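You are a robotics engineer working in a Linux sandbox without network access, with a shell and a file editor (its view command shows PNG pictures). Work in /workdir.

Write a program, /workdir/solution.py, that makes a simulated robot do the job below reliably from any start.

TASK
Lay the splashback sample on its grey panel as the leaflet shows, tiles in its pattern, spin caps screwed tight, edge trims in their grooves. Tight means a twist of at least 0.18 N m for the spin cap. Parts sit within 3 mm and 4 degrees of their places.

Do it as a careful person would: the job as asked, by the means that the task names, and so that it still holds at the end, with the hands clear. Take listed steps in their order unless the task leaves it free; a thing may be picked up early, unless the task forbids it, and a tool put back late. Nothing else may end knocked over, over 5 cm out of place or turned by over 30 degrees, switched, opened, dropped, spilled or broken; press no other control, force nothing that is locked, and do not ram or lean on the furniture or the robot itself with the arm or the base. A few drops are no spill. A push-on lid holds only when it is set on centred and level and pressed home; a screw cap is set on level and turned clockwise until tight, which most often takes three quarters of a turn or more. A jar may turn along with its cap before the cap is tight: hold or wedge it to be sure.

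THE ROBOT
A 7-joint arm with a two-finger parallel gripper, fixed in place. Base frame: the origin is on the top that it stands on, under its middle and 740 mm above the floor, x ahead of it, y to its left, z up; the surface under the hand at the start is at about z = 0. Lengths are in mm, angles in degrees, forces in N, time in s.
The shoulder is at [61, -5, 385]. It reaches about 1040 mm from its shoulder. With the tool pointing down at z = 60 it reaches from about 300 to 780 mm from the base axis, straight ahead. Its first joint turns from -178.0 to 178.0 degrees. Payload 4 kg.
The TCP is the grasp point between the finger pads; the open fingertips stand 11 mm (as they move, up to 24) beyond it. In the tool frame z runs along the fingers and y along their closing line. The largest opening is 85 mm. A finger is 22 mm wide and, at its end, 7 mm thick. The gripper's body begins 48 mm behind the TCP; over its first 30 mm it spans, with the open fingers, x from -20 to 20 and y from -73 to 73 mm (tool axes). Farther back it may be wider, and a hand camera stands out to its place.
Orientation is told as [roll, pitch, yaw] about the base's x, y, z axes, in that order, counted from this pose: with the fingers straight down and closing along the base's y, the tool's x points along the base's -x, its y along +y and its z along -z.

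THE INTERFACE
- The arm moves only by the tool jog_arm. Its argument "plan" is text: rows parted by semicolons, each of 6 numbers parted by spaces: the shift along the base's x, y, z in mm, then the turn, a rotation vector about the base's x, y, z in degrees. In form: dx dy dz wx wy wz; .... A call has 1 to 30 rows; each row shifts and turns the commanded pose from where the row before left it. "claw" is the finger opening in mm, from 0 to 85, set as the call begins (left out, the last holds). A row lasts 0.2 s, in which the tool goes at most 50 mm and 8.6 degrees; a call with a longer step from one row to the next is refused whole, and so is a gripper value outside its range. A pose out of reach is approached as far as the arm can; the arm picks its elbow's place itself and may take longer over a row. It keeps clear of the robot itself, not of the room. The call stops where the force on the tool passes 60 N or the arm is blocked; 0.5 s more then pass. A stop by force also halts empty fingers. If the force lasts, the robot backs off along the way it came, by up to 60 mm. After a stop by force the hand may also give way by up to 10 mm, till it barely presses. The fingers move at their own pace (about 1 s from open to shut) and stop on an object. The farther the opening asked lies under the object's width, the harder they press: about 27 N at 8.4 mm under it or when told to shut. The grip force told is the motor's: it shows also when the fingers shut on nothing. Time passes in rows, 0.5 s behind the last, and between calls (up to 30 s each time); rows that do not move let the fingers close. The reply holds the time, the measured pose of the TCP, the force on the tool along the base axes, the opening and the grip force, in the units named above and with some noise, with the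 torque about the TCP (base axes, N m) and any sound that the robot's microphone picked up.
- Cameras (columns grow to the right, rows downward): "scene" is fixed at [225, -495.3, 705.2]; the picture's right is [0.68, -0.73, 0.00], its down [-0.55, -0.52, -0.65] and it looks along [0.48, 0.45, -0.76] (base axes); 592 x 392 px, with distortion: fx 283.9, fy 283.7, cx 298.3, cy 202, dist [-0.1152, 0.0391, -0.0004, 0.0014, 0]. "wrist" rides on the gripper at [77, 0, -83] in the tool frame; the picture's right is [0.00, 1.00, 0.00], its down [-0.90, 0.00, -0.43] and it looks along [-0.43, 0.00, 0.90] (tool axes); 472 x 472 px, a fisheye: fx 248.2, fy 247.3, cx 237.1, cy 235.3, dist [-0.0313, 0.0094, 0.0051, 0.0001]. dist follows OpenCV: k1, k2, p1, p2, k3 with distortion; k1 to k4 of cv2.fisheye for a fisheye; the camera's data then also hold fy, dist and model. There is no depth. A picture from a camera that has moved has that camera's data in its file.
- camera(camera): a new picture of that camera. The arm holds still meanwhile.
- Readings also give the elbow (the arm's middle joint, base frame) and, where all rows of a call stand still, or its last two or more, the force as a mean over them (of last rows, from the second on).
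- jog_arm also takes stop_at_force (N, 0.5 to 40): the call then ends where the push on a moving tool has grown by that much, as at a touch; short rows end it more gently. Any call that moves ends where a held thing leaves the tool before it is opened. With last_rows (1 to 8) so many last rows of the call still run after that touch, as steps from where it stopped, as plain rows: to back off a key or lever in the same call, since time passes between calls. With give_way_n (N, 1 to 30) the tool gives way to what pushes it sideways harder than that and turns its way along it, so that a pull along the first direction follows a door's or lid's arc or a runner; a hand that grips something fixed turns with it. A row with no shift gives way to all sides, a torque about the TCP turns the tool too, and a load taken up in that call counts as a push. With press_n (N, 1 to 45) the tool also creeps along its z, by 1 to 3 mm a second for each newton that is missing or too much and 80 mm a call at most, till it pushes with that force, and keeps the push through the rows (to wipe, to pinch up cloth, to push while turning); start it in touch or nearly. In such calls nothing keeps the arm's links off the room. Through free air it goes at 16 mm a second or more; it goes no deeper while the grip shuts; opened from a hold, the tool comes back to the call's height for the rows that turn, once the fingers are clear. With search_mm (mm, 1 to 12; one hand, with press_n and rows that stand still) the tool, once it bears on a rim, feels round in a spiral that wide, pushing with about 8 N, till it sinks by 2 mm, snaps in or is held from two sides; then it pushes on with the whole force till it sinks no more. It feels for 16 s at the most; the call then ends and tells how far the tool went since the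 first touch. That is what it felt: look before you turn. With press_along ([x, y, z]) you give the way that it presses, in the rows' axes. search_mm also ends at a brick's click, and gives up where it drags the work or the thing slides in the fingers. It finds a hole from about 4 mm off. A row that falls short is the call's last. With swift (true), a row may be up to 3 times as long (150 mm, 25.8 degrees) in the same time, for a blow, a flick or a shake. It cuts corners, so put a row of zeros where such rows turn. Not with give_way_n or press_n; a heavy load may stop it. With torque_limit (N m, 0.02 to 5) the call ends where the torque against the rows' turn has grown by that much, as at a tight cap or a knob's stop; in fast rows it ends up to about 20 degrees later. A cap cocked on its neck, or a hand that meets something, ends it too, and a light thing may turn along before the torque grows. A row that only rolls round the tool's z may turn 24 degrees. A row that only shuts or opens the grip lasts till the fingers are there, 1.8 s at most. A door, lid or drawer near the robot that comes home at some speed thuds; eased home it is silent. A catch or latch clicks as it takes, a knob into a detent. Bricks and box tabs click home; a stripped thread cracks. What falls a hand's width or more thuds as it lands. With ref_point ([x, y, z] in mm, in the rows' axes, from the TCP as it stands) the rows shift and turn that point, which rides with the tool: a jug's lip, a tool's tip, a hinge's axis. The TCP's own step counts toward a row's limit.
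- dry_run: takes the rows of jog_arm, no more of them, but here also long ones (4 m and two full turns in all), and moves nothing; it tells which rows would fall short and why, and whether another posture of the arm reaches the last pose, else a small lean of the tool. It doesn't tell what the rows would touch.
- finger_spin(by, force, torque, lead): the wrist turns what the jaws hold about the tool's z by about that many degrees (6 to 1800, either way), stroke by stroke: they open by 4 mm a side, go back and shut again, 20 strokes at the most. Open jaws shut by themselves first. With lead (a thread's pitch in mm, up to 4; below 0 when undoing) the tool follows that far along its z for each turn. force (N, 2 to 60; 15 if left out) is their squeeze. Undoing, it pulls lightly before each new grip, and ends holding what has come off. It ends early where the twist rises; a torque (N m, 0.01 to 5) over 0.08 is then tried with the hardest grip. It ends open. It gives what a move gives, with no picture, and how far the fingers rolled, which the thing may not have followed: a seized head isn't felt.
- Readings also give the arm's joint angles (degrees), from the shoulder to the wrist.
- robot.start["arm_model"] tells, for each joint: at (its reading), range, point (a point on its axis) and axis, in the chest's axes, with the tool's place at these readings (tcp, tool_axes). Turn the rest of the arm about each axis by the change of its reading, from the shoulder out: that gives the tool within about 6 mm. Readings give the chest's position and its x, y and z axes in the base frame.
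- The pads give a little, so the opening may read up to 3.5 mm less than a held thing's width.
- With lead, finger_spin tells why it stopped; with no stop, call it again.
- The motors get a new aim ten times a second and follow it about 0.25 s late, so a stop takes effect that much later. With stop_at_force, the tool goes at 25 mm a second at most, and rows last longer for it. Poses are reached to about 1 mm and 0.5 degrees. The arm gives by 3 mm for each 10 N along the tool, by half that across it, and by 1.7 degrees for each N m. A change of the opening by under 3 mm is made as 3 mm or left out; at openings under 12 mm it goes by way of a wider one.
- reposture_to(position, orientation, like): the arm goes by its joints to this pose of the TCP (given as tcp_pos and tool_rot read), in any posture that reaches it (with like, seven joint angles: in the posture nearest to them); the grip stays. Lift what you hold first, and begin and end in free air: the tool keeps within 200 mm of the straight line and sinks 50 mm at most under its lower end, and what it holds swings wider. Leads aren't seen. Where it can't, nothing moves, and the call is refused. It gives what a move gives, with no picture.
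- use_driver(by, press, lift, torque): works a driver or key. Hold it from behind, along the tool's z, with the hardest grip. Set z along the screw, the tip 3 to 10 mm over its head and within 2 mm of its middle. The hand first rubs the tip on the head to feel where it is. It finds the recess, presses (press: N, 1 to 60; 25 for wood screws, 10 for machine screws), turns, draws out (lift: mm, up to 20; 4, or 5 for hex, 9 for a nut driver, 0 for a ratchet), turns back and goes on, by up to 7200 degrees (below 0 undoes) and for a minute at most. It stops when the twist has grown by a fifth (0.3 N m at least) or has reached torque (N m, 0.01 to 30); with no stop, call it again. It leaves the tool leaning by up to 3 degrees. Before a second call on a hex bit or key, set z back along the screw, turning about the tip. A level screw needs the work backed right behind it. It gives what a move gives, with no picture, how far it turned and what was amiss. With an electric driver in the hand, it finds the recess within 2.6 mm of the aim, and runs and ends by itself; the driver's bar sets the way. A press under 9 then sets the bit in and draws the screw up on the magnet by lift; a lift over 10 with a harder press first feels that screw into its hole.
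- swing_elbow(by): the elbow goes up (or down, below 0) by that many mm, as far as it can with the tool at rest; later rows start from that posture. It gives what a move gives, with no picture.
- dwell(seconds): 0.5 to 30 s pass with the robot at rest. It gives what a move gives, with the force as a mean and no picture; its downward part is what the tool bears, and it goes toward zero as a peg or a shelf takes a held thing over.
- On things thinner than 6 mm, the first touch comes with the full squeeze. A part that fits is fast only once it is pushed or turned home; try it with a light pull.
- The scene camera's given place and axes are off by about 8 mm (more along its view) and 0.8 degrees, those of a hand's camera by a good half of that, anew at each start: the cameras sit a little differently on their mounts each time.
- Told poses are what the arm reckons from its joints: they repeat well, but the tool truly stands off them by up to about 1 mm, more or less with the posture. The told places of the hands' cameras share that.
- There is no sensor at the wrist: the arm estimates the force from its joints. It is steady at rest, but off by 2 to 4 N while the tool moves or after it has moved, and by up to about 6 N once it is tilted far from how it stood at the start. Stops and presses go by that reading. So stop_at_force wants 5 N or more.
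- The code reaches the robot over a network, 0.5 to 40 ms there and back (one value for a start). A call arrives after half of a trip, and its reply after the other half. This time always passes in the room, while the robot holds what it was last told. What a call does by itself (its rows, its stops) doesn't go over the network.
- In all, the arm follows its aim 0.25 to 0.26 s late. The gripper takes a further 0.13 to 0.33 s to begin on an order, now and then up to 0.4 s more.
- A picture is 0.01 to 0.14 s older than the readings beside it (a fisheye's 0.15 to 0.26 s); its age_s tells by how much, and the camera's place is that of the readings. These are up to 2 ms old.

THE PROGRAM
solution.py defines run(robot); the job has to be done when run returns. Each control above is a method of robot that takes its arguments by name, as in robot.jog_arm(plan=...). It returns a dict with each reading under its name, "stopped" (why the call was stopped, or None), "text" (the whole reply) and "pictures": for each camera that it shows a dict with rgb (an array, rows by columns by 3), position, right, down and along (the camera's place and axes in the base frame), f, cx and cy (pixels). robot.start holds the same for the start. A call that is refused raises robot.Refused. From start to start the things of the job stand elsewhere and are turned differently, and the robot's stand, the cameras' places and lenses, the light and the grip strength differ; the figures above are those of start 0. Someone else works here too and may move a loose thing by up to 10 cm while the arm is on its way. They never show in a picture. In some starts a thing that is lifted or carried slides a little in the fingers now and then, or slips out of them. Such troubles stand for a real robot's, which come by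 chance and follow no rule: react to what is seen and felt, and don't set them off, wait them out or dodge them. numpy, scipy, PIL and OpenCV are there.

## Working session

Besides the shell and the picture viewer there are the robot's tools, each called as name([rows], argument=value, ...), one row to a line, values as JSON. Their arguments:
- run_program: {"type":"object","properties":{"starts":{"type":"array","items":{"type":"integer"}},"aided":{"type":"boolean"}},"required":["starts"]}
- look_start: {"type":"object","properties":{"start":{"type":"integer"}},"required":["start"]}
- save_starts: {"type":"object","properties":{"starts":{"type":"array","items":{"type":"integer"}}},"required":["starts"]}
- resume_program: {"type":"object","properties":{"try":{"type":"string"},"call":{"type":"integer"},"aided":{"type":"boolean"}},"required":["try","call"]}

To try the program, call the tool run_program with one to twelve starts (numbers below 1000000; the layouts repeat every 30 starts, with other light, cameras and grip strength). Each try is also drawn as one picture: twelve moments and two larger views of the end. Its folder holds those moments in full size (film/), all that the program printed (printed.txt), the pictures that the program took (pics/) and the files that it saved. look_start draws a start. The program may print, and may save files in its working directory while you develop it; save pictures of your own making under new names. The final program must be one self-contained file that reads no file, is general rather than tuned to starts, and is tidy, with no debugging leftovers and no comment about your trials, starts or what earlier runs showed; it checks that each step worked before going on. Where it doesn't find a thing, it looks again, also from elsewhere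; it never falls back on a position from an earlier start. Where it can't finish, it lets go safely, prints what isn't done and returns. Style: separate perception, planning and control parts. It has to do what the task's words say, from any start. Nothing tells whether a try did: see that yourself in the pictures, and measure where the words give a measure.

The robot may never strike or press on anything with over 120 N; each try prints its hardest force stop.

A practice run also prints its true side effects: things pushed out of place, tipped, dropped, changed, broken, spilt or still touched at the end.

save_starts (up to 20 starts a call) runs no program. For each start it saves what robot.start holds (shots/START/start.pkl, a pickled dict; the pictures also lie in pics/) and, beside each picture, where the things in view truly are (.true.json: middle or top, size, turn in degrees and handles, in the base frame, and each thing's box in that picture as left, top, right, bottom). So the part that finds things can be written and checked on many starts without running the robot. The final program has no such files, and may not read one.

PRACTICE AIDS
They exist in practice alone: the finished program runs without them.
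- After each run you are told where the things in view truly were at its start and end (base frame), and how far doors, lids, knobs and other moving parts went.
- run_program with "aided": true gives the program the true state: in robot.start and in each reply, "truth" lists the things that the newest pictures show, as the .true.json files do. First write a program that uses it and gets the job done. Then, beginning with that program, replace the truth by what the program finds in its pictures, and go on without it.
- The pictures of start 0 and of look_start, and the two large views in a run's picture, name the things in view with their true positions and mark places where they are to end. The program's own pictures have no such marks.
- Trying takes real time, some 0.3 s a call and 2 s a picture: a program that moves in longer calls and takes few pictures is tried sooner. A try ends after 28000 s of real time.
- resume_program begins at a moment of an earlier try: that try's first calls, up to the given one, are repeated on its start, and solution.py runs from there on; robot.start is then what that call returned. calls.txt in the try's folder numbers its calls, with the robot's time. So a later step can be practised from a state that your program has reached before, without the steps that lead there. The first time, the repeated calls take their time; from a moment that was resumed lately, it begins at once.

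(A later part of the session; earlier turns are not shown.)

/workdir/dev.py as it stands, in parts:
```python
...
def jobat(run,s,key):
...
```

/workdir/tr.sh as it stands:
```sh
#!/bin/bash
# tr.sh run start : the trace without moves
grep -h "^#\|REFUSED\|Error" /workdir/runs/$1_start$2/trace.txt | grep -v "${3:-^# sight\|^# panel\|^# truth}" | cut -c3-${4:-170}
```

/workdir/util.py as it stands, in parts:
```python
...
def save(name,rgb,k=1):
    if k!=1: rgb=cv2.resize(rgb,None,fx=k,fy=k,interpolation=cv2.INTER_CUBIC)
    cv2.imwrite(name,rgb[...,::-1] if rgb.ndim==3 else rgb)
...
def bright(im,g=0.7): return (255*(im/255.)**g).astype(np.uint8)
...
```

View /workdir/runs/016_start28/film.png

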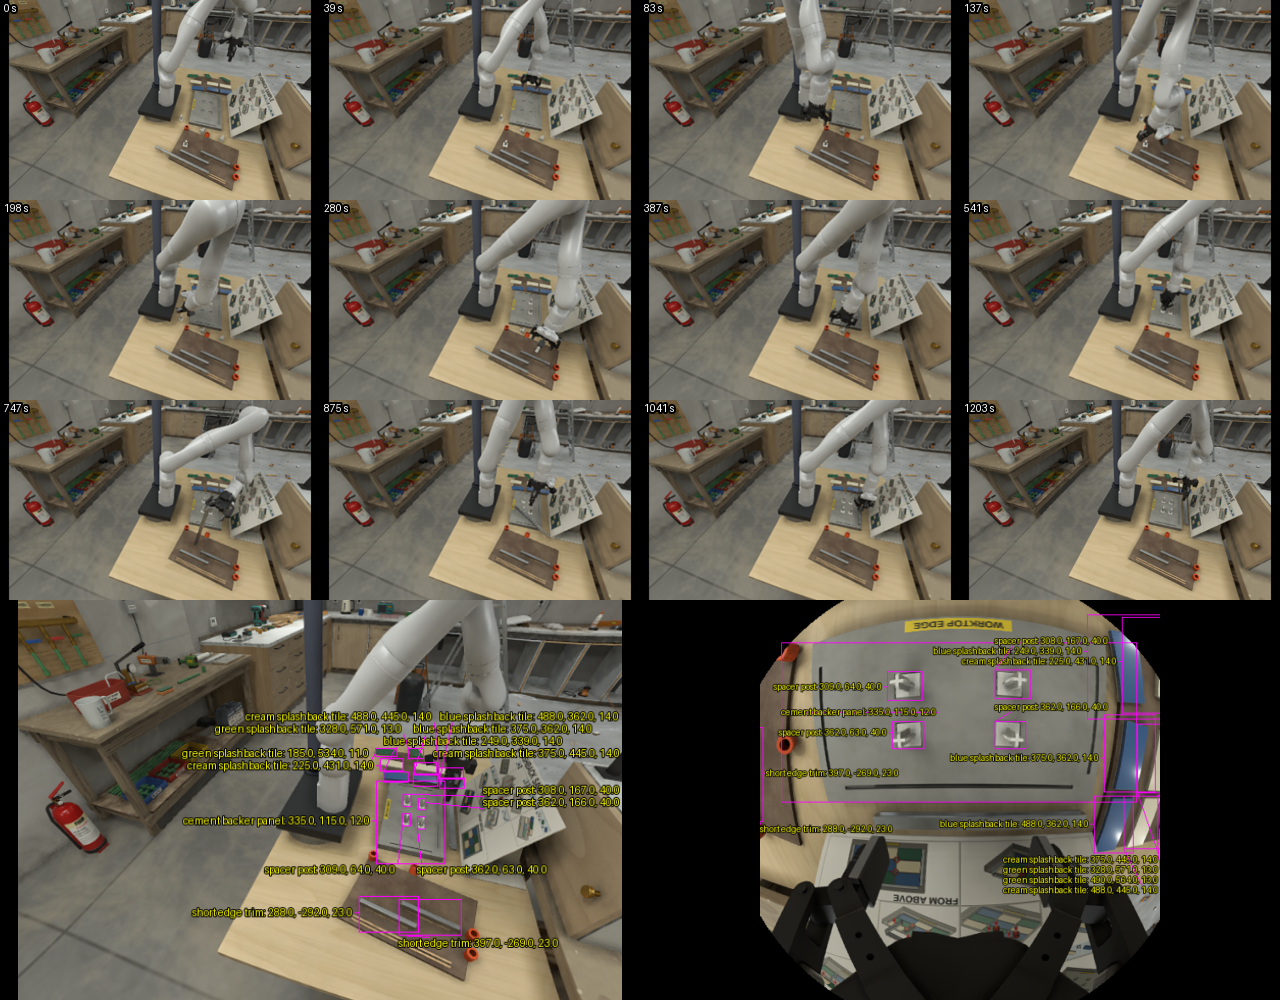

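```bash
cd /workdir && grep -n "N\b" runs/016_start28/trace.txt | grep -v "grown\|stop_at_force" | cut -c1-460 | head -5; sed -n '/^ *408 /,/^ *425 /p;/^ *490 /,/^ *505 /p;/^ *565 /,/^ *598 /p' runs/016_start28/trace.txt | cut -c1-230
```

```text
618:   598 jog_ 1075.5 [421.2, 78.5, 66.9] [-0.3, -0.1, 89.4] F [0.4, 1.2, 0.2] M 0.22 g 10.0 0.0  {'claw': 10.0}    stops so far: 1, the hardest at 182 N
619:   599 jog_ 1077.0 [420.8, 78.1, 110.2] [-0.3, -0.1, 89.4] F [-0.1, 0.7, -0.1] M 0.16 g 10.0 0.1     stops so far: 1, the hardest at 182 N
620:   600 jog_ 1079.0 [421.0, 78.1, 110.1] [-0.3, 0.0, 89.4] F [-0.1, 0.6, -0.1] M 0.17 g 85.2 0.0  {'claw': 85.0}    stops so far: 1, the hardest at 182 N
621:   601 repo 1080.3 [381.2, 146.1, 136.6] [0.0, 0.1, 120.3] F [2.1, 1.4, 0.4] M 0.13 g 85.2 0.0 [26, 33, 2, 124, -3, 23, -81]   stops so far: 1, the hardest at 182 N
623:   604 repo 1087.8 [361.2, -3.8, 96.8] [-0.2, 0.0, -150.0] F [0.0, 1.1, -0.6] M 0.18 g 85.2 0.1 [-2, 38, -1, 134, 4, 8, 27]   stops so far: 1, the hardest at 182 N
   408 jog_ 730.8 [309.0, -214.9, 206.6] [0.3, -46.0, 149.6] F [0.9, 0.7, 0.3] M 0.48 g 24.8 35.6    
   pic 85
# sight 0.65 [ 0.01 -0.23 -0.01  0.05 -0.01  0.08]
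   411 jog_ 732.7 [309.0, -214.7, 200.7] [0.2, -46.1, 149.6] F [-1.0, 1.2, -0.1] M 0.42 g 24.8 35.8    
   412 jog_ 735.9 [308.8, -214.6, 179.5] [0.2, -46.1, 149.7] F [-0.4, 0.7, 0.9] M 0.49 g 24.8 35.5  {'stop_at_force': 6.0} stopped in row 14: the force on the tool changed by as much as was asked; the commanded pose now lies on th
   413 jog_ 737.0 [308.9, -214.7, 179.5] [0.2, -46.1, 149.7] F [-1.0, 1.2, 1.3] M 0.43 g 24.8 35.3  {'stop_at_force': 6.0} stopped in row 3: the force on the tool changed by as much as was asked; the commanded pose now lies on the
   414 jog_ 738.1 [308.9, -214.7, 179.5] [0.2, -46.2, 149.7] F [-0.9, 1.1, 0.8] M 0.43 g 40.8 0.1  {'claw': 41.0}   
   415 jog_ 740.5 [351.6, -239.9, 228.1] [0.2, -46.1, 149.7] F [0.0, 1.2, 0.1] M 0.46 g 40.8 0.0    
   416 jog_ 742.0 [351.7, -239.9, 228.1] [0.2, -46.1, 149.7] F [0.0, 1.1, 0.1] M 0.45 g 85.2 0.0  {'claw': 85.0}   
# put down long trim [ 290.82 -204.3   159.  ] None
# ===== long trim 416
# plan 7.93 slot 70.00 20.00 12
   417 jog_ 742.9 [351.8, -239.9, 228.1] [0.2, -46.1, 149.7] F [-0.1, 1.2, 0.2] M 0.46 g 85.2 0.1  {'claw': 85.0}   
   418 repo 746.0 [339.7, -119.8, 190.3] [0.6, -70.1, -120.8] F [-2.5, 3.3, -1.0] M 0.69 g 85.2 0.0 [17, 60, 0, 105, 40, 82, 10]   
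   pic 86
# pick long trim [ 293.25 -199.35  159.  ] 90.00 0.66 [2.42 4.95 0.   0.   0.   0.  ] None
   421 jog_ 748.6 [339.8, -119.9, 190.2] [0.7, -70.0, -121.0] F [-2.5, 3.3, -0.9] M 0.69 g 33.6 0.1  {'claw': 34.0}   
   422 jog_ 749.3 [343.2, -114.7, 190.0] [0.6, -70.0, -121.0] F [-0.4, 3.7, -1.4] M 0.41 g 33.6 0.0    
   423 jog_ 752.6 [309.0, -172.0, 166.4] [0.6, -70.1, -121.0] F [-0.6, 4.4, 0.6] M 0.58 g 33.6 0.1  {'stop_at_force': 9.0}  
   424 jog_ 754.0 [309.0, -172.0, 166.4] [0.6, -70.1, -121.0] F [-0.9, 4.6, 0.4] M 0.66 g 0.0 28.8  {'claw': 0.0} stopped in row 1: the held thing left the tool; the commanded pose is now the measured one   stopped in row 1: the h
# TROUBLE the fingers did not shut on the long trim
# ===== long trim 424
   425 jog_ 755.3 [309.0, -172.0, 166.3] [0.6, -70.1, -121.0] F [-1.0, 4.6, 0.5] M 0.66 g 10.0 0.0  {'claw': 10.0}    heard: thud
   490 jog_ 861.6 [448.0, -115.9, 170.1] [0.3, -46.1, 29.6] F [-1.1, -0.5, 1.7] M 0.15 g 24.8 36.0  {'stop_at_force': 6.0} stopped in row 4: the force on the tool changed by as much as was asked; the commanded pose now lies on the
   491 jog_ 862.7 [448.0, -115.9, 170.1] [0.3, -46.1, 29.6] F [-0.8, -0.6, 0.9] M 0.16 g 40.8 0.1  {'claw': 41.0}   
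   492 jog_ 865.0 [403.9, -140.6, 218.7] [0.2, -46.1, 29.6] F [0.4, -2.6, -1.7] M 0.29 g 40.8 0.1    
   493 jog_ 866.5 [403.6, -140.4, 218.6] [0.2, -46.2, 29.8] F [-1.4, -1.9, 1.3] M 0.15 g 85.2 0.0  {'claw': 85.0}   
# put down long trim [ 465.89 -105.3   150.  ] None
# ===== long trim 493
# plan 9.38 slot 70.00 20.00 12
   494 jog_ 869.2 [403.7, -140.5, 218.6] [0.2, -46.2, 29.8] F [-1.4, -2.0, 1.2] M 0.16 g 85.2 0.1  {'claw': 85.0}   
   495 repo 871.9 [323.4, -12.1, 184.3] [-5.8, -23.7, 100.0] F [1.1, -0.6, 1.3] M 0.22 g 85.2 0.0 [-29, 26, 0, 134, -39, 37, -17]   
   496 repo 874.6 [339.8, 4.7, 189.0] [-0.3, 0.0, 165.1] F [0.1, 2.0, 0.6] M 0.19 g 85.2 0.1 [1, 20, 1, 134, -1, 26, -14]   
   497 repo 877.2 [272.1, -55.1, 161.5] [16.5, -37.3, -138.2] F [0.6, 1.3, 0.1] M 0.16 g 85.2 0.1 [25, 40, 1, 132, 37, 46, -12]   
   498 repo 879.8 [416.9, -20.0, 181.5] [0.1, -70.1, -60.4] F [-0.9, 0.1, -0.9] M 0.09 g 85.2 0.2 [47, 60, 0, 129, 76, 68, -9]   
   pic 100
# pick long trim [ 465.89 -105.3   150.  ] 90.00 0.68 [0. 0. 0. 0. 0. 0.] None
   501 jog_ 882.4 [416.7, -20.3, 181.5] [0.2, -70.1, -60.5] F [-1.0, 0.0, -0.9] M 0.11 g 34.4 0.0  {'claw': 34.0}   
   502 jog_ 883.1 [416.7, -20.3, 181.5] [0.2, -70.1, -60.5] F [-1.0, 0.1, -0.9] M 0.1 g 34.4 0.1    
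   503 jog_ 886.4 [449.4, -77.3, 157.4] [0.1, -70.1, -60.5] F [-0.8, -0.3, -0.9] M 0.1 g 34.4 0.0  {'stop_at_force': 9.0}  
   504 jog_ 887.7 [449.4, -77.2, 157.3] [0.1, -70.1, -60.5] F [-0.8, -0.3, -0.9] M 0.09 g 0.0 28.7  {'claw': 0.0}   
# TROUBLE the fingers did not shut on the long trim
# ===== long trim 504
   505 jog_ 888.8 [449.4, -77.2, 157.3] [0.1, -70.1, -60.5] F [-0.8, -0.3, -0.9] M 0.09 g 10.0 0.1  {'claw': 10.0}   
   565 repo 1005.7 [420.7, 79.1, 126.7] [0.2, 0.0, 89.8] F [0.1, 1.3, -1.4] M 0.14 g 12.0 36.2 [14, 36, 2, 121, -4, 23, -99]   
   566 repo 1006.7 [420.4, 78.7, 96.8] [-0.1, 0.0, 89.8] F [0.9, 2.1, 1.4] M 0.27 g 12.0 35.7 [14, 40, 2, 122, -4, 18, -98]   
   pic 115
# sight 0.35 [-0.44  0.16  0.02  0.02 -0.03 -0.  ]
# panel 0.59 [-0.27  0.69  0.15  0.    0.   -0.04]
   569 jog_ 1008.9 [428.7, 79.0, 80.8] [0.0, 0.0, 89.8] F [0.4, 1.6, -0.5] M 0.18 g 12.0 35.8    
   570 jog_ 1011.5 [429.4, 78.5, 66.3] [-0.1, 0.0, 89.8] F [-0.4, 1.5, 1.2] M 0.18 g 12.0 35.9  {'stop_at_force': 9.0} stopped in row 10: the force on the tool changed by as much as was asked; the commanded pose now lies on the ro
   571 jog_ 1012.7 [429.5, 78.6, 66.2] [-0.1, 0.0, 89.9] F [-1.4, 0.8, 0.8] M 0.17 g 12.0 35.4  {'stop_at_force': 9.0} stopped in row 4: the force on the tool changed by as much as was asked; the commanded pose now lies on the row
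   pic 116
# panel 0.51 [-0.84 -0.42  0.04  0.    0.    0.  ]
# touch [ 0.1   0.26 -0.58 -0.13  0.07 -0.08] [429.15 115.62  24.  ] None
   574 jog_ 1014.7 [428.9, 78.6, 72.2] [-0.1, 0.0, 89.8] F [1.2, 1.3, -2.0] M 0.27 g 12.0 35.6    
   575 jog_ 1016.6 [420.1, 78.7, 74.3] [-0.1, 0.2, 89.9] F [0.6, 0.9, 0.0] M 0.13 g 12.0 35.6    
   576 jog_ 1018.1 [419.9, 78.5, 74.3] [0.1, -0.2, 89.6] F [1.2, 0.4, -0.2] M 0.27 g 12.0 35.7    
   577 jog_ 1019.6 [419.3, 78.3, 73.8] [0.1, 0.0, 89.9] F [0.6, 0.8, -1.1] M 0.22 g 12.0 35.7    
   578 jog_ 1021.4 [419.7, 78.7, 74.4] [-0.2, -0.1, 89.8] F [0.3, 0.9, -0.7] M 0.2 g 12.0 35.8    
   579 jog_ 1023.0 [419.9, 78.5, 66.1] [-0.2, -0.1, 89.9] F [0.6, 2.0, 0.3] M 0.2 g 12.0 35.4  {'stop_at_force': 7.0} stopped in row 6: the force on the tool changed by as much as was asked; the commanded pose now lies on the row'
   580 jog_ 1024.1 [420.0, 78.4, 66.1] [-0.2, -0.1, 89.8] F [0.3, 1.3, 0.8] M 0.19 g 12.0 35.7  {'stop_at_force': 7.0} stopped in row 3: the force on the tool changed by as much as was asked; the commanded pose now lies on the row
   581 jog_ 1041.2 [421.4, 80.5, 66.0] [-0.2, 0.1, 89.8] F [-1.1, 2.5, 7.6] M 0.02 g 12.0 36.2  {'press_n': 12.0, 'search_mm': 2.0, 'press_along': [0, 0, -1]}    the tool went since the first touch: [1.2, 1.7, -0.2]
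# lowered 4.90 4.80 [-1.69 -1.98 -4.8   0.1   0.1  -0.01]
   pic 117
# sight 0.42 [ 0.38 -0.11  0.   -0.02 -0.    0.17]
# inserted [-1.53  1.97  4.73  0.08 -0.1  -0.16] None
   584 jog_ 1043.6 [422.7, 79.2, 77.2] [-0.2, 0.1, 89.8] F [-1.2, -0.9, -0.7] M 0.16 g 12.0 35.6    
   585 jog_ 1044.3 [429.6, 77.6, 77.0] [-0.2, 0.1, 89.8] F [1.0, 0.5, -0.8] M 0.1 g 12.0 35.3    
   586 jog_ 1046.6 [430.0, 77.9, 66.3] [-0.2, 0.1, 89.8] F [0.7, 1.6, 1.2] M 0.12 g 12.0 36.3  {'stop_at_force': 9.0} stopped in row 9: the force on the tool changed by as much as was asked; the commanded pose now lies on the row'
   587 jog_ 1047.8 [430.2, 77.8, 66.4] [-0.2, 0.1, 89.8] F [0.2, 0.5, 3.2] M 0.14 g 12.0 36.2  {'stop_at_force': 9.0} stopped in row 3: the force on the tool changed by as much as was asked; the commanded pose now lies on the row'
   pic 118
# panel 0.55 [-0.13  0.06 -0.1   0.    0.    0.05]
# touch [-0.14  0.13  0.13 -0.08 -0.1   0.08] [429.9  114.62  24.  ] None
   590 jog_ 1049.8 [429.8, 78.0, 71.9] [-0.2, 0.1, 89.8] F [-1.3, 1.4, -2.7] M 0.14 g 12.0 35.8    
   591 jog_ 1051.7 [419.5, 78.8, 74.1] [-0.4, -0.2, 90.3] F [-0.8, 1.7, -2.1] M 0.19 g 12.0 36.0    
   592 jog_ 1053.2 [420.0, 77.4, 74.2] [-0.3, 0.3, 89.7] F [0.1, 0.5, -1.7] M 0.21 g 12.0 36.0    
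   593 jog_ 1054.7 [419.3, 78.4, 74.0] [0.0, 0.2, 90.5] F [1.1, 1.2, -0.5] M 0.2 g 12.0 35.6    
   594 jog_ 1056.2 [420.3, 77.3, 75.0] [-0.5, 0.1, 89.9] F [-0.6, 1.8, -0.2] M 0.17 g 12.0 35.6    
   595 jog_ 1057.9 [420.4, 77.1, 66.1] [-0.5, 0.0, 89.9] F [0.0, 0.7, 0.0] M 0.01 g 12.0 35.6  {'stop_at_force': 7.0} stopped in row 6: the force on the tool changed by as much as was asked; the commanded pose now lies on the row'
   596 jog_ 1059.0 [420.1, 77.6, 66.1] [-0.3, 0.0, 90.0] F [0.5, 3.6, 1.3] M 0.23 g 12.0 36.2  {'stop_at_force': 7.0} stopped in row 3: the force on the tool changed by as much as was asked; the commanded pose now lies on the row'
# TROUBLE the part slipped out of the fingers
# ===== long trim 597
   598 jog_ 1075.5 [421.2, 78.5, 66.9] [-0.3, -0.1, 89.4] F [0.4, 1.2, 0.2] M 0.22 g 10.0 0.0  {'claw': 10.0}    stops so far: 1, the hardest at 182 N
```

```bash
cd /workdir && grep -n "^59[67]" runs/016_start28/calls.txt | cut -c1-400; ls runs/016_start28; cat > a1.py <<'EOF'
from dev import *
job=jobat('016',28,None)
ims=[bright(job.view(i).rgb.astype(np.uint8),0.8) for i in (86,100,113,116,118,119)]
save('v/a.png',np.vstack([np.hstack(ims[:3]),np.hstack(ims[3:])]))
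EOF
python a1.py
```

```text
596:596 1077.0 s jog_arm
597:597 1079.0 s jog_arm
calls.txt
film
film.png
log.pkl
pics
printed.txt
solution.py
trace.txt
```

View /workdir/v/a.png

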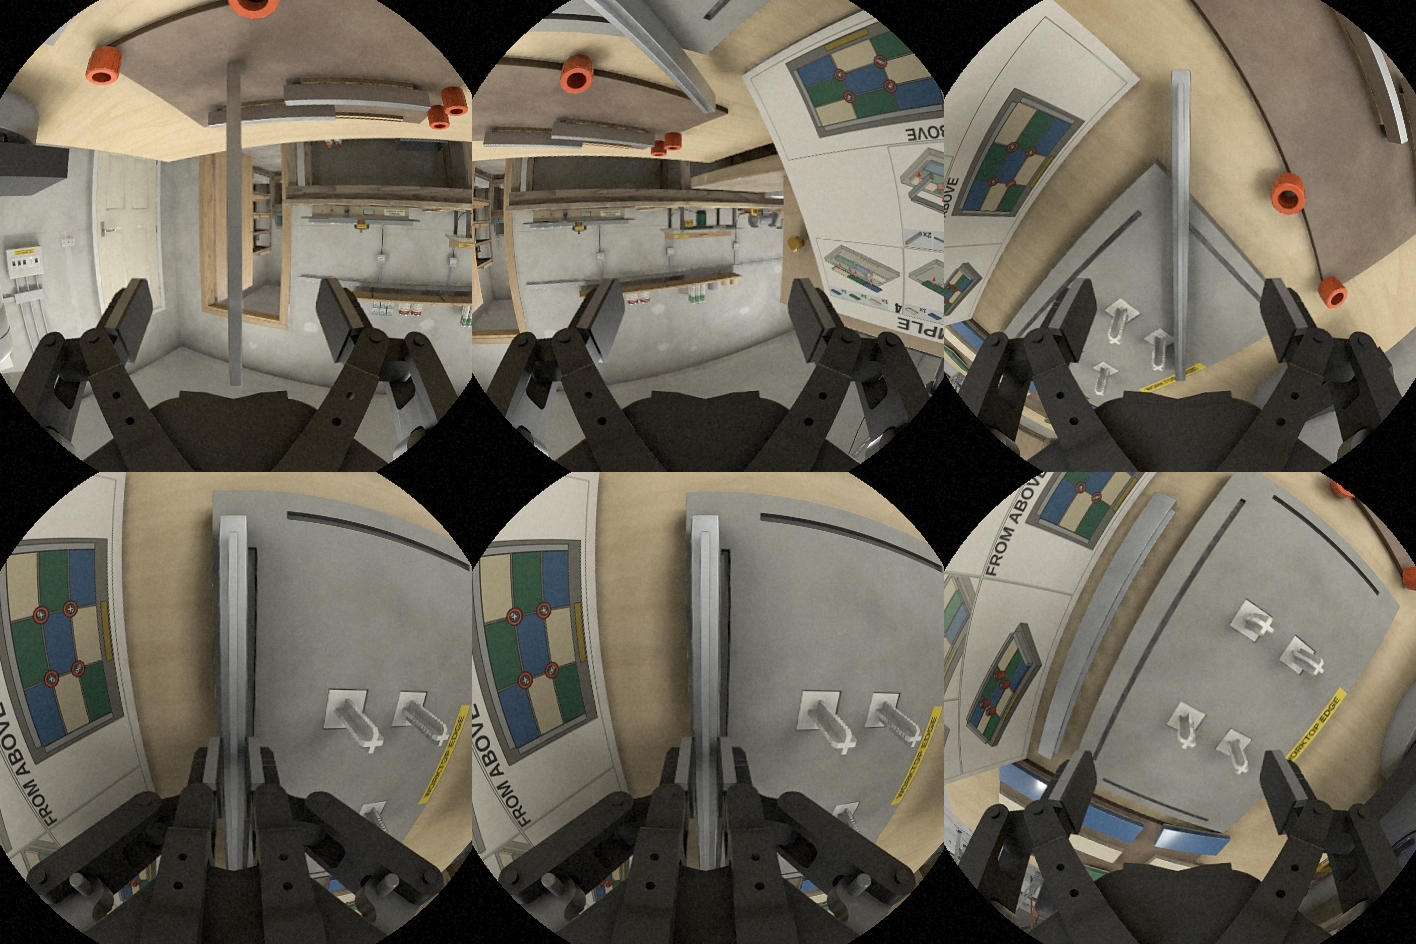

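```bash
cd /workdir && sed -n 590,598p runs/016_start28/calls.txt; grep -h "press_n" runs/01[56]_start*/trace.txt | grep search_mm | sed 's/.*F \(\[[^]]*\]\).* g \([0-9.]* [0-9.]*\).*search_mm.: \([0-9.]*\).*-1\]}/\1 \2 \3/' | sed 's/stopped in row 2: //; s/; the commanded pose is now the measured one//g' | cut -c1-150 | awk '{print $4,$6,$7,$8,$9,$10}' | sed 's/^\([0-9]*\)\.[0-9]*/\1/' | sort | uniq -c | sort -rn | head -20
```

```text
590 1054.7 s jog_arm
591 1056.2 s jog_arm
592 1057.9 s jog_arm
593 1059.0 s jog_arm
594 1074.2 s jog_arm
595 1075.5 s jog_arm
596 1077.0 s jog_arm
597 1079.0 s jog_arm
598 1080.3 s reposture_to
     75 12 2.0 the tool went since
     37 12 3.0 it sank and bears
     14 12 3.0 the tool went since
      1 14 3.0 it sank and bears
      1 12 3.0 out of reach, approached
```

```bash
cd /workdir && for s in 20 21 25 26 5 24; do echo "== $s"; ./tr.sh 016 $s '^# sight\|^# panel\|^# =====\|^# inserted\|^# calib' 135 | awk '/long trim/{f=1} f' | grep -v "no .* was found" | sed 's/  */ /g'; done | head -190
```

```text
== 20
pick long trim [ 398.92 -310.81 6. ] 90.00 0.64 [-0.08 0.15 -0. -0. 0. -0.06] None
put down long trim [ 474.98 -106.41 159. ] None
plan 10.04 slot 70.00 20.00 12
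pick long trim [ 473.12 -104.81 159. ] 90.00 0.64 [-1.86 1.58 0. 0. 0. -0.08] None
touch [-0.13 0.1 -0.57 -0.11 -0.19 0.14] [429.98 164.18 24. ] None
lowered 0.30 0.30 [-0.2 0.06 -0.3 0. 0. 0.06]
RESULT long trim 0.68 [ 0.19 -0.34 0. -0. -0. -0.08] [420.34 164.32 31.5 ] None
plan 1.74 slot 0.00 0.00 12
pick short trim [ 424.41 -171.35 21.5 ] 0.00 0.64 [-0.35 -0.28 -1. 0. 0. -0.07] T[425.0, -171.0, 23.0] y0 t0
touch [ 0.27 0.33 -1.33 0.2 0.02 -0.17] [333.73 333.04 24. ] T[334.0, 334.0, 36.0] y0 t1
lowered 0.10 0.10 [-0.22 -0.37 -0.1 -0.1 -0. -0.11]
RESULT left trim 0.55 [-0.16 -0.81 0. -0. 0. 0.41] [333.57 324.32 31.5 ] T[334.0, 325.0, 32.0] y0 t0
plan 25.18 park 44.00 46.00 25.00
pick short trim [ 247.32 -186.14 5.13] 95.75 0.60 [-4.8 0.1 -8.61 -5.83 -0.4 -0.11] T[252.0, -187.0, 15.0] y-7 t90
TROUBLE the short trim cannot be taken as planned
dragged short trim [-40.28 29.62 0. ] [ 212.4 -156.51 15. ]
after drag [(array([ 213.3, -159.2, 15.2]), 'T[214.0, -159.0, 15.0] y-7 t90')]
plan 25.27 park 43.94 46.00 25.00
pick short trim [ 214.02 -158.63 15. ] 90.00 0.62 [ 0.61 0.52 1. -5.62 0.99 -0.24] T[214.0, -159.0, 15.0] y-7 t90
pick short trim [ 210.85 -158.5 6. ] 90.00 0.67 [-3.15 0.12 -9. -0. -0. 0.15] T[214.0, -159.0, 15.0] y-7 t90
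put down short trim [ 474.28 -106.74 87. ] T[479.0, -114.0, 119.0] y3 t90
plan 9.75 slot 70.00 20.00 12
pick short trim [ 472.51 -104.24 87. ] 90.00 0.67 [-1.76 2.48 0. -0. 0. -0.14] T[478.0, -114.0, 87.0] y37 t90
touch [-0.21 -0.46 -0.62 0.06 -0.1 0.01] [335.48 -5.29 24. ] T[335.0, -5.0, 36.0] y0 t0
lowered 0.10 0.10 [ 0.14 1.08 -0.1 -0.38 -0. 0.18]
RESULT right trim 0.69 [-1.11 0.12 0. -0. -0. 0.06] [333.48 4.27 31.5 ] T[334.0, 4.0, 32.0] y0 t0
== 21
pick long trim [ 378.04 -264.11 12.5 ] 0.00 0.76 [ 2.53 0.27 -10. -0. 0. 0.03] None
pick long trim [ 372.25 -264.02 12.5 ] 0.00 0.80 [-5.78 0.09 -0. 0. -0. -0.03] None
TROUBLE the trim does not meet the panel
put down long trim [125.64 466.52 2.62] None
plan 3.65 slot 0.00 0.00 12
pick long trim [125.21 461.97 12.5 ] 0.00 0.75 [ 0.31 0.04 0. 0. 0. -0.05] None
touch [-0.31 -0.27 -0.61 -0.07 0.12 0.02] [403.57 182.83 24. ] None
lowered 0.40 0.40 [-0.51 0.32 -0.4 -0.1 -0.01 -0.14]
RESULT long trim 0.77 [ 0.42 -0.3 -0. 0. 0. 0.12] [393.92 182.21 31.5 ] None
plan 1.55 slot 0.00 0.00 12
pick short trim [ 425.36 -172.06 21.5 ] 0.00 0.63 [-0.42 0.15 -1. 0. 0. 0. ] T[425.0, -171.0, 23.0] y0 t0
touch [ 0.09 -0.09 -1.55 -0.06 -0.1 -0.02] [292.76 344.17 24. ] T[292.0, 344.0, 36.0] y5 t0
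lowered 0.20 0.20 [-0.37 0.05 -0.2 -0.2 -0.02 0.09]
RESULT left trim 0.56 [ 0.53 -0.8 -0. 0. 0. 0.12] [293.97 335.04 31.5 ] T[293.0, 335.0, 32.0] y5 t0
dragged short trim [-1.77 24.94 0. ] [ 442.08 -211.37 15. ]
after drag [(array([ 443.7, -214.5, 15. ]), 'T[443.0, -213.0, 15.0] y23 t90')]
plan 24.92 park 32.00 58.00 25.00
pick short trim [ 443.66 -214.5 15. ] 90.00 0.74 [-0.03 0.02 0. 0. 0. -0.12] T[443.0, -213.0, 15.0] y23 t90
put down short trim [ 122.91 -283.68 78. ] T[123.0, -283.0, 107.0] y2 t90
plan 10.16 slot 80.00 10.00 12
pick short trim [ 123.11 -281.07 78. ] 90.00 0.74 [0.2 2.61 0. 0. 0. 0.03] T[123.0, -283.0, 78.0] y-120 t90
touch [ 0.37 0.3 1.06 -0.11 0.18 -0.27] [322.26 7.31 24. ] T[322.0, 7.0, 36.0] y5 t0
lowered 0.10 0.10 [-0. 0.35 -0.1 0.28 0.22 -0.15]
RESULT right trim 0.49 [ 0.02 0.45 0. 0. -0. -0.01] [321.29 15.99 31.5 ] T[321.0, 16.0, 32.0] y5 t0
== 25
pick long trim [ 351.82 -307.58 6. ] 90.00 0.62 [ 0.84 0.17 0. -0. 0. -0.12] None
put down long trim [ 271.5 -108.55 159. ] None
plan 8.13 slot 70.00 20.00 12
pick long trim [ 271.1 -104.69 159. ] 90.00 0.62 [-0.39 3.86 0. 0. -0. 0.02] None
touch [ 2.17 -0.08 5.93 -0.15 0.01 0.25] [389.92 165.59 24. ] None
lowered 5.00 0.10 [-1.02 0.76 -0.1 -0.11 -0.18 -1.05]
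RESULT long trim 0.63 [ 0.77 0.08 -0. 0. 0. -0.06] [381.07 169.55 31.5 ] None
plan 1.48 slot 0.00 0.00 12
pick short trim [ 374.48 -171.17 21.5 ] 0.00 0.79 [-0.14 -0.06 -1. 0. 0. 0.03] T[375.0, -171.0, 23.0] y0 t0
touch [ 0.21 -0.35 -1.86 -0.11 -0.09 0.19] [304.86 345.62 24. ] T[304.0, 346.0, 36.0] y-4 t0
lowered 0.30 0.30 [ 0.13 -0.68 -0.3 -0. 0. -0.1 ]
RESULT left trim 0.58 [ 0.15 -0.66 0. -0. -0. -0.05] [303.87 334.95 31.5 ] T[304.0, 335.0, 32.0] y-3 t0
plan 25.57 park 32.00 58.00 25.00
pick short trim [ 210.57 -177.57 15. ] 90.00 0.69 [ 0.14 -0.02 0. -0. -0. -0.19] T[211.0, -178.0, 15.0] y-16 t90
put down short trim [ 246.66 -133.35 87. ] T[247.0, -133.0, 115.0] y104 t90
plan 9.88 slot 70.00 20.00 12
pick short trim [ 245.79 -136.96 87. ] 90.00 0.69 [-0.87 -3.6 0. -0. -0. 0.1 ] T[248.0, -136.0, 87.0] y89 t90
touch [ 0.31 0.92 2.1 0.19 -0. 0.07] [284.45 7.25 24. ] T[284.0, 7.0, 36.0] y-4 t0
TROUBLE the part slipped out of the fingers
plan 25.37 park 32.00 58.00 25.00
pick short trim [277.6 73.39 30. ] 90.00 0.67 [ 0.66 0.31 -0. 0. -0. 0.08] T[277.0, 74.0, 30.0] y29 t90
put down short trim [ 246.42 -132.91 87. ] T[246.0, -133.0, 114.0] y59 t90
plan 8.97 slot 58.00 32.00 12
pick short trim [ 246.68 -131.6 87. ] 90.00 0.67 [0.27 1.31 0. 0. 0. 0.01] T[246.0, -133.0, 87.0] y170 t90
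TROUBLE the short trim cannot be put down as it is held
put down short trim [ 421.39 -109.65 79.02] None
plan 25.04 park 32.00 58.00 25.00
pick short trim [ 406.94 -196.3 15. ] 90.00 0.86 [ 0.22 3.21 0. 0. -0. 0.05] T[407.0, -198.0, 21.0] y-95 t90
put down short trim [ 246.26 -132.99 87. ] T[251.0, -136.0, 118.0] y174 t90
plan 8.97 slot 58.00 32.00 12
TROUBLE the short trim is no longer where it was
plan 2.95 slot 7.40 10.00 12
pick short trim [ 316.35 -200.12 21.5 ] 0.00 0.69 [-0.31 1.23 8.32 0.74 2.49 -0.64] T[317.0, -200.0, 21.0] y-16 t180
touch [ 0.01 0.09 -0.38 -0.18 0.03 -0.04] [284. 6.41 24. ] T[284.0, 7.0, 36.0] y-4 t180
lowered 4.80 4.60 [-1.45 -1.21 -4.6 -0.22 -0.28 1.08]
touch [-0.13 -0.28 -0.46 0.03 -0.4 -0.03] [285.42 7.36 24. ] T[285.0, 8.0, 36.0] y-3 t180
lowered 5.20 5.10 [-1.24 -0.46 -5.1 -0.03 -0.6 -0.7 ]
touch [-0.3 0. 0.24 0.12 -0.4 0.14] [286.22 7.11 24. ] T[286.0, 7.0, 36.0] y-5 t180
lowered 5.00 4.90 [-1.09 -0.17 -4.9 -0.11 -0.19 0.55]
touch [ 0.07 0.19 -0.04 -0.17 -0.19 -0.04] [285.89 6.86 24. ] T[286.0, 7.0, 36.0] y-3 t180
lowered 4.80 5.00 [-1.61 -1.14 -5. 0.12 0.39 0.45]
touch [-0.36 -0.06 -0.09 0.2 0.1 0.01] [285.91 6.48 24. ] T[286.0, 7.0, 36.0] y-2 t180
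lowered 5.00 4.90 [ 0.88 -2.25 -4.9 0.2 -0.01 0.25]
TROUBLE the right trim does not go in
put down short trim [372.15 -84.65 21.5 ] T[372.0, -85.0, 49.0] y-1 t180
plan 2.89 slot 9.49 10.00 12
pick short trim [371.83 -84.83 21.5 ] 0.00 0.80 [0.25 1.25 5.97 1.08 0.55 0.01] T[372.0, -85.0, 21.0] y-1 t180
touch [ 0.26 -0.44 -0.32 -0.06 -0.08 0.16] [283.76 6.69 24. ] T[283.0, 7.0, 36.0] y-4 t180
lowered 5.10 4.70 [-0.29 -1.2 -4.7 -0.48 0.14 1.3 ]
touch [-0.09 0.05 -0.06 0.17 0. -0.33] [285.58 6.15 24. ] T[285.0, 6.0, 36.0] y-3 t180
lowered 4.90 4.90 [-2.6 -1.04 -4.9 0.07 -0.41 0.99]
touch [-0.09 0.82 0.18 -0.24 -0.19 -0.37] [285.43 5.94 24. ] T[285.0, 6.0, 36.0] y-3 t180
TROUBLE the part slipped out of the fingers
== 26
pick long trim [ 564.62 -312.39 6. ] 90.00 0.61 [ 0.84 -0.89 0. -0. 0. -0.05] None
put down long trim [ 480.27 -306.65 150. ] None
plan 9.41 slot 70.00 20.00 12
pick long trim [ 478.72 -306.06 150. ] 90.00 0.61 [-1.54 0.59 0. 0. 0. 0.04] None
touch [-0.11 0.07 0.62 0.1 0.11 0.09] [424.78 111.21 24. ] None
lowered 0.10 0.10 [-0.32 -0.63 -0.1 0.34 -0.04 -0.07]
RESULT long trim 0.70 [-0.13 -0.02 0. 0. 0. 0.08] [418.77 104.85 31.5 ] None
plan 4.47 slot 10.00 10.00 12
pick short trim [ 676.39 -223.34 21.5 ] 0.00 0.82 [-0.5 -0.5 -1. 0. -0. 0.01] T[677.0, -223.0, 23.0] y41 t0
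touch [ 0.04 -0.03 -0.96 -0.15 -0.05 -0.05] [235.23 157.78 24. ] T[235.0, 158.0, 36.0] y47 t0
lowered -0.10 -0.10 [-0.08 -0.31 0.1 0.15 -0.28 -0.17]
RESULT left trim 0.55 [ 0.58 -0.69 0. 0. 0. -0.03] [242.9 151.41 31.5 ] T[243.0, 152.0, 32.0] y47 t0
plan 2.20 slot 0.00 0.00 12
pick short trim [ 722.68 -123.04 21.5 ] 0.00 0.82 [-0.42 -0.25 -1. -0. -0. -0.07] T[723.0, -123.0, 23.0] y41 t0
touch [ 0.11 -0.3 2.35 0.06 0.02 -0.18] [483.46 -74.32 24. ] T[484.0, -74.0, 36.0] y47 t0
lowered 0.30 0.30 [-0.47 0. -0.3 0.14 0.15 0.15]
RESULT right trim 0.58 [0.52 0.24 0. 0. 0. 0.05] [477.18 -67.54 31.5 ] T[477.0, -67.0, 32.0] y47 t0
== 5
pick long trim [ 376.96 -267.72 12.5 ] 0.00 0.74 [ 4.63 -0.16 -10. 0. -0. 0.01] None
TROUBLE the trim does not meet the panel
put down long trim [124.54 392.65 2.4 ] None
plan 2.85 slot 0.00 0.00 12
pick long trim [126.08 391.47 12.5 ] 0.00 0.83 [-0.27 0.42 0. 0. -0. -0.07] None
touch [-0.02 0.02 -0.06 0.06 0.03 -0.02] [462.75 176.57 24. ] None
lowered 0.00 0.00 [ 0.11 -0.17 -0. -0.2 -0.2 0.04]
RESULT long trim 0.67 [ 0.25 -0.12 0. 0. 0. -0.09] [453.02 175.51 31.5 ] None
plan 1.17 slot 0.00 0.00 12
pick short trim [ 538.19 -149.19 12.5 ] 0.00 0.86 [-0.02 -0.17 0. -0. -0. -0.08] T[539.0, -150.0, 12.0] y89 t0
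touch [-0.08 -0.01 0.05 -0.08 -0.01 -0.27] [364.81 343.91 24. ] T[365.0, 344.0, 36.0] y-179 t1
lowered 0.20 0.20 [-0.2 -0.45 -0.2 -0. 0.2 -0.03]
RESULT left trim 0.62 [ 0.34 -0.58 0. 0. -0. 0.17] [365.23 334.75 31.5 ] T[366.0, 335.0, 32.0] y-179 t0
plan 1.07 slot 0.00 0.00 12
pick short trim [ 410.84 -174.91 21.5 ] 0.00 0.72 [ 0.45 -0.14 -1. -0. 0. -0.27] T[411.0, -175.0, 23.0] y1 t0
touch [ 0.39 -0.25 -1.44 0.08 0.03 -0.1 ] [368.93 5.07 24. ] T[370.0, 5.0, 36.0] y1 t0
lowered 0.30 0.30 [ 0.29 0.48 -0.3 -0.2 0.1 0.17]
RESULT right trim 0.54 [ 0.18 0.74 5. 0. 0. -0.05] [368.58 14.74 36.5 ] T[369.0, 14.0, 32.0] y1 t0
plan 0.75 slot 0.00 0.00 12
pick short trim [368.81 14.36 31.5 ] 0.00 0.70 [ 0.23 -0.39 -5. 0. 0. -0.06] T[369.0, 14.0, 32.0] y1 t0
touch [ 0.22 -0.07 -0.55 -0.01 -0.2 -0.18] [368.86 5.49 24. ] T[370.0, 6.0, 36.0] y1 t0
lowered 0.50 0.50 [ 0.17 0.59 -0.5 -0.2 0.1 0.23]
RESULT right trim 0.52 [ 0.25 0.24 -0. 0. 0. 0.19] [368.71 14.3 31.5 ] T[369.0, 15.0, 32.0] y1 t0
== 24
dragged long trim [ 15.89 -19.3 0. ] [ 765.21 -262.66 12.5 ]
after drag [(array([ 766.6, -239. , 21.5]), None)]
plan 4.70 slot 20.00 20.00 12
pick long trim [ 770.79 -235.73 12.5 ] 0.00 0.75 [ 4.16 3.23 -9. -0. -0. 0.05] None
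TROUBLE the trim does not meet the panel
put down long trim [ 462.68 -289.72 141.24] None
plan 3.18 slot 0.00 0.00 12
pick long trim [ 422.24 -441.86 12.5 ] 0.00 0.59 [-0.11 0.5 0. -0. -0. -0.13] None
touch [ 0.05 -0.04 -0.71 0.09 0.13 -0.07] [454.3 125.06 24. ] None
lowered 0.50 0.50 [-0.11 -0.39 -0.5 0.08 0.07 0.16]
RESULT long trim 0.71 [-0.1 0.38 0. -0. -0. -0.01] [446.84 119.35 31.5 ] None
dragged short trim [-48.32 -12.87 0. ] [ 689.39 -152.95 15. ]
after drag [(array([ 746.8, -158. , 15. ]), 'T[748.0, -158.0, 15.0] y45 t90'), (array([ 712.6, -164.8, 21.5]), 'T[719.0, -159.0, 
plan 3.09 slot 0.00 0.00 12
pick short trim [ 717.63 -159.45 21.5 ] 0.00 0.71 [ 5.06 5.36 0. -0. 0. -0.11] T[719.0, -159.0, 23.0] y45 t0
touch [ 0.11 0.07 -1.3 0.07 0.12 0.1 ] [270.35 190.4 24. ] T[272.0, 191.0, 36.0] y41 t1
lowered 5.00 -0.90 [ 0.34 -0.02 0.9 -0.65 -0.16 0.69]
RESULT left trim 0.62 [ 0.54 -0.71 0. 0. -0. 0.09] [276.8 183.13 31.5 ] T[277.0, 184.0, 32.0] y41 t0
plan 25.58 park 20.00 70.00 25.00
pick short trim [ 746.91 -158.54 15. ] 90.00 0.64 [ 0.08 -0.53 -0. 0. 0. -0.05] T[748.0, -158.0, 15.0] y45 t90
TROUBLE the fingers did not shut on the short trim
GIVING UP too many tries
```

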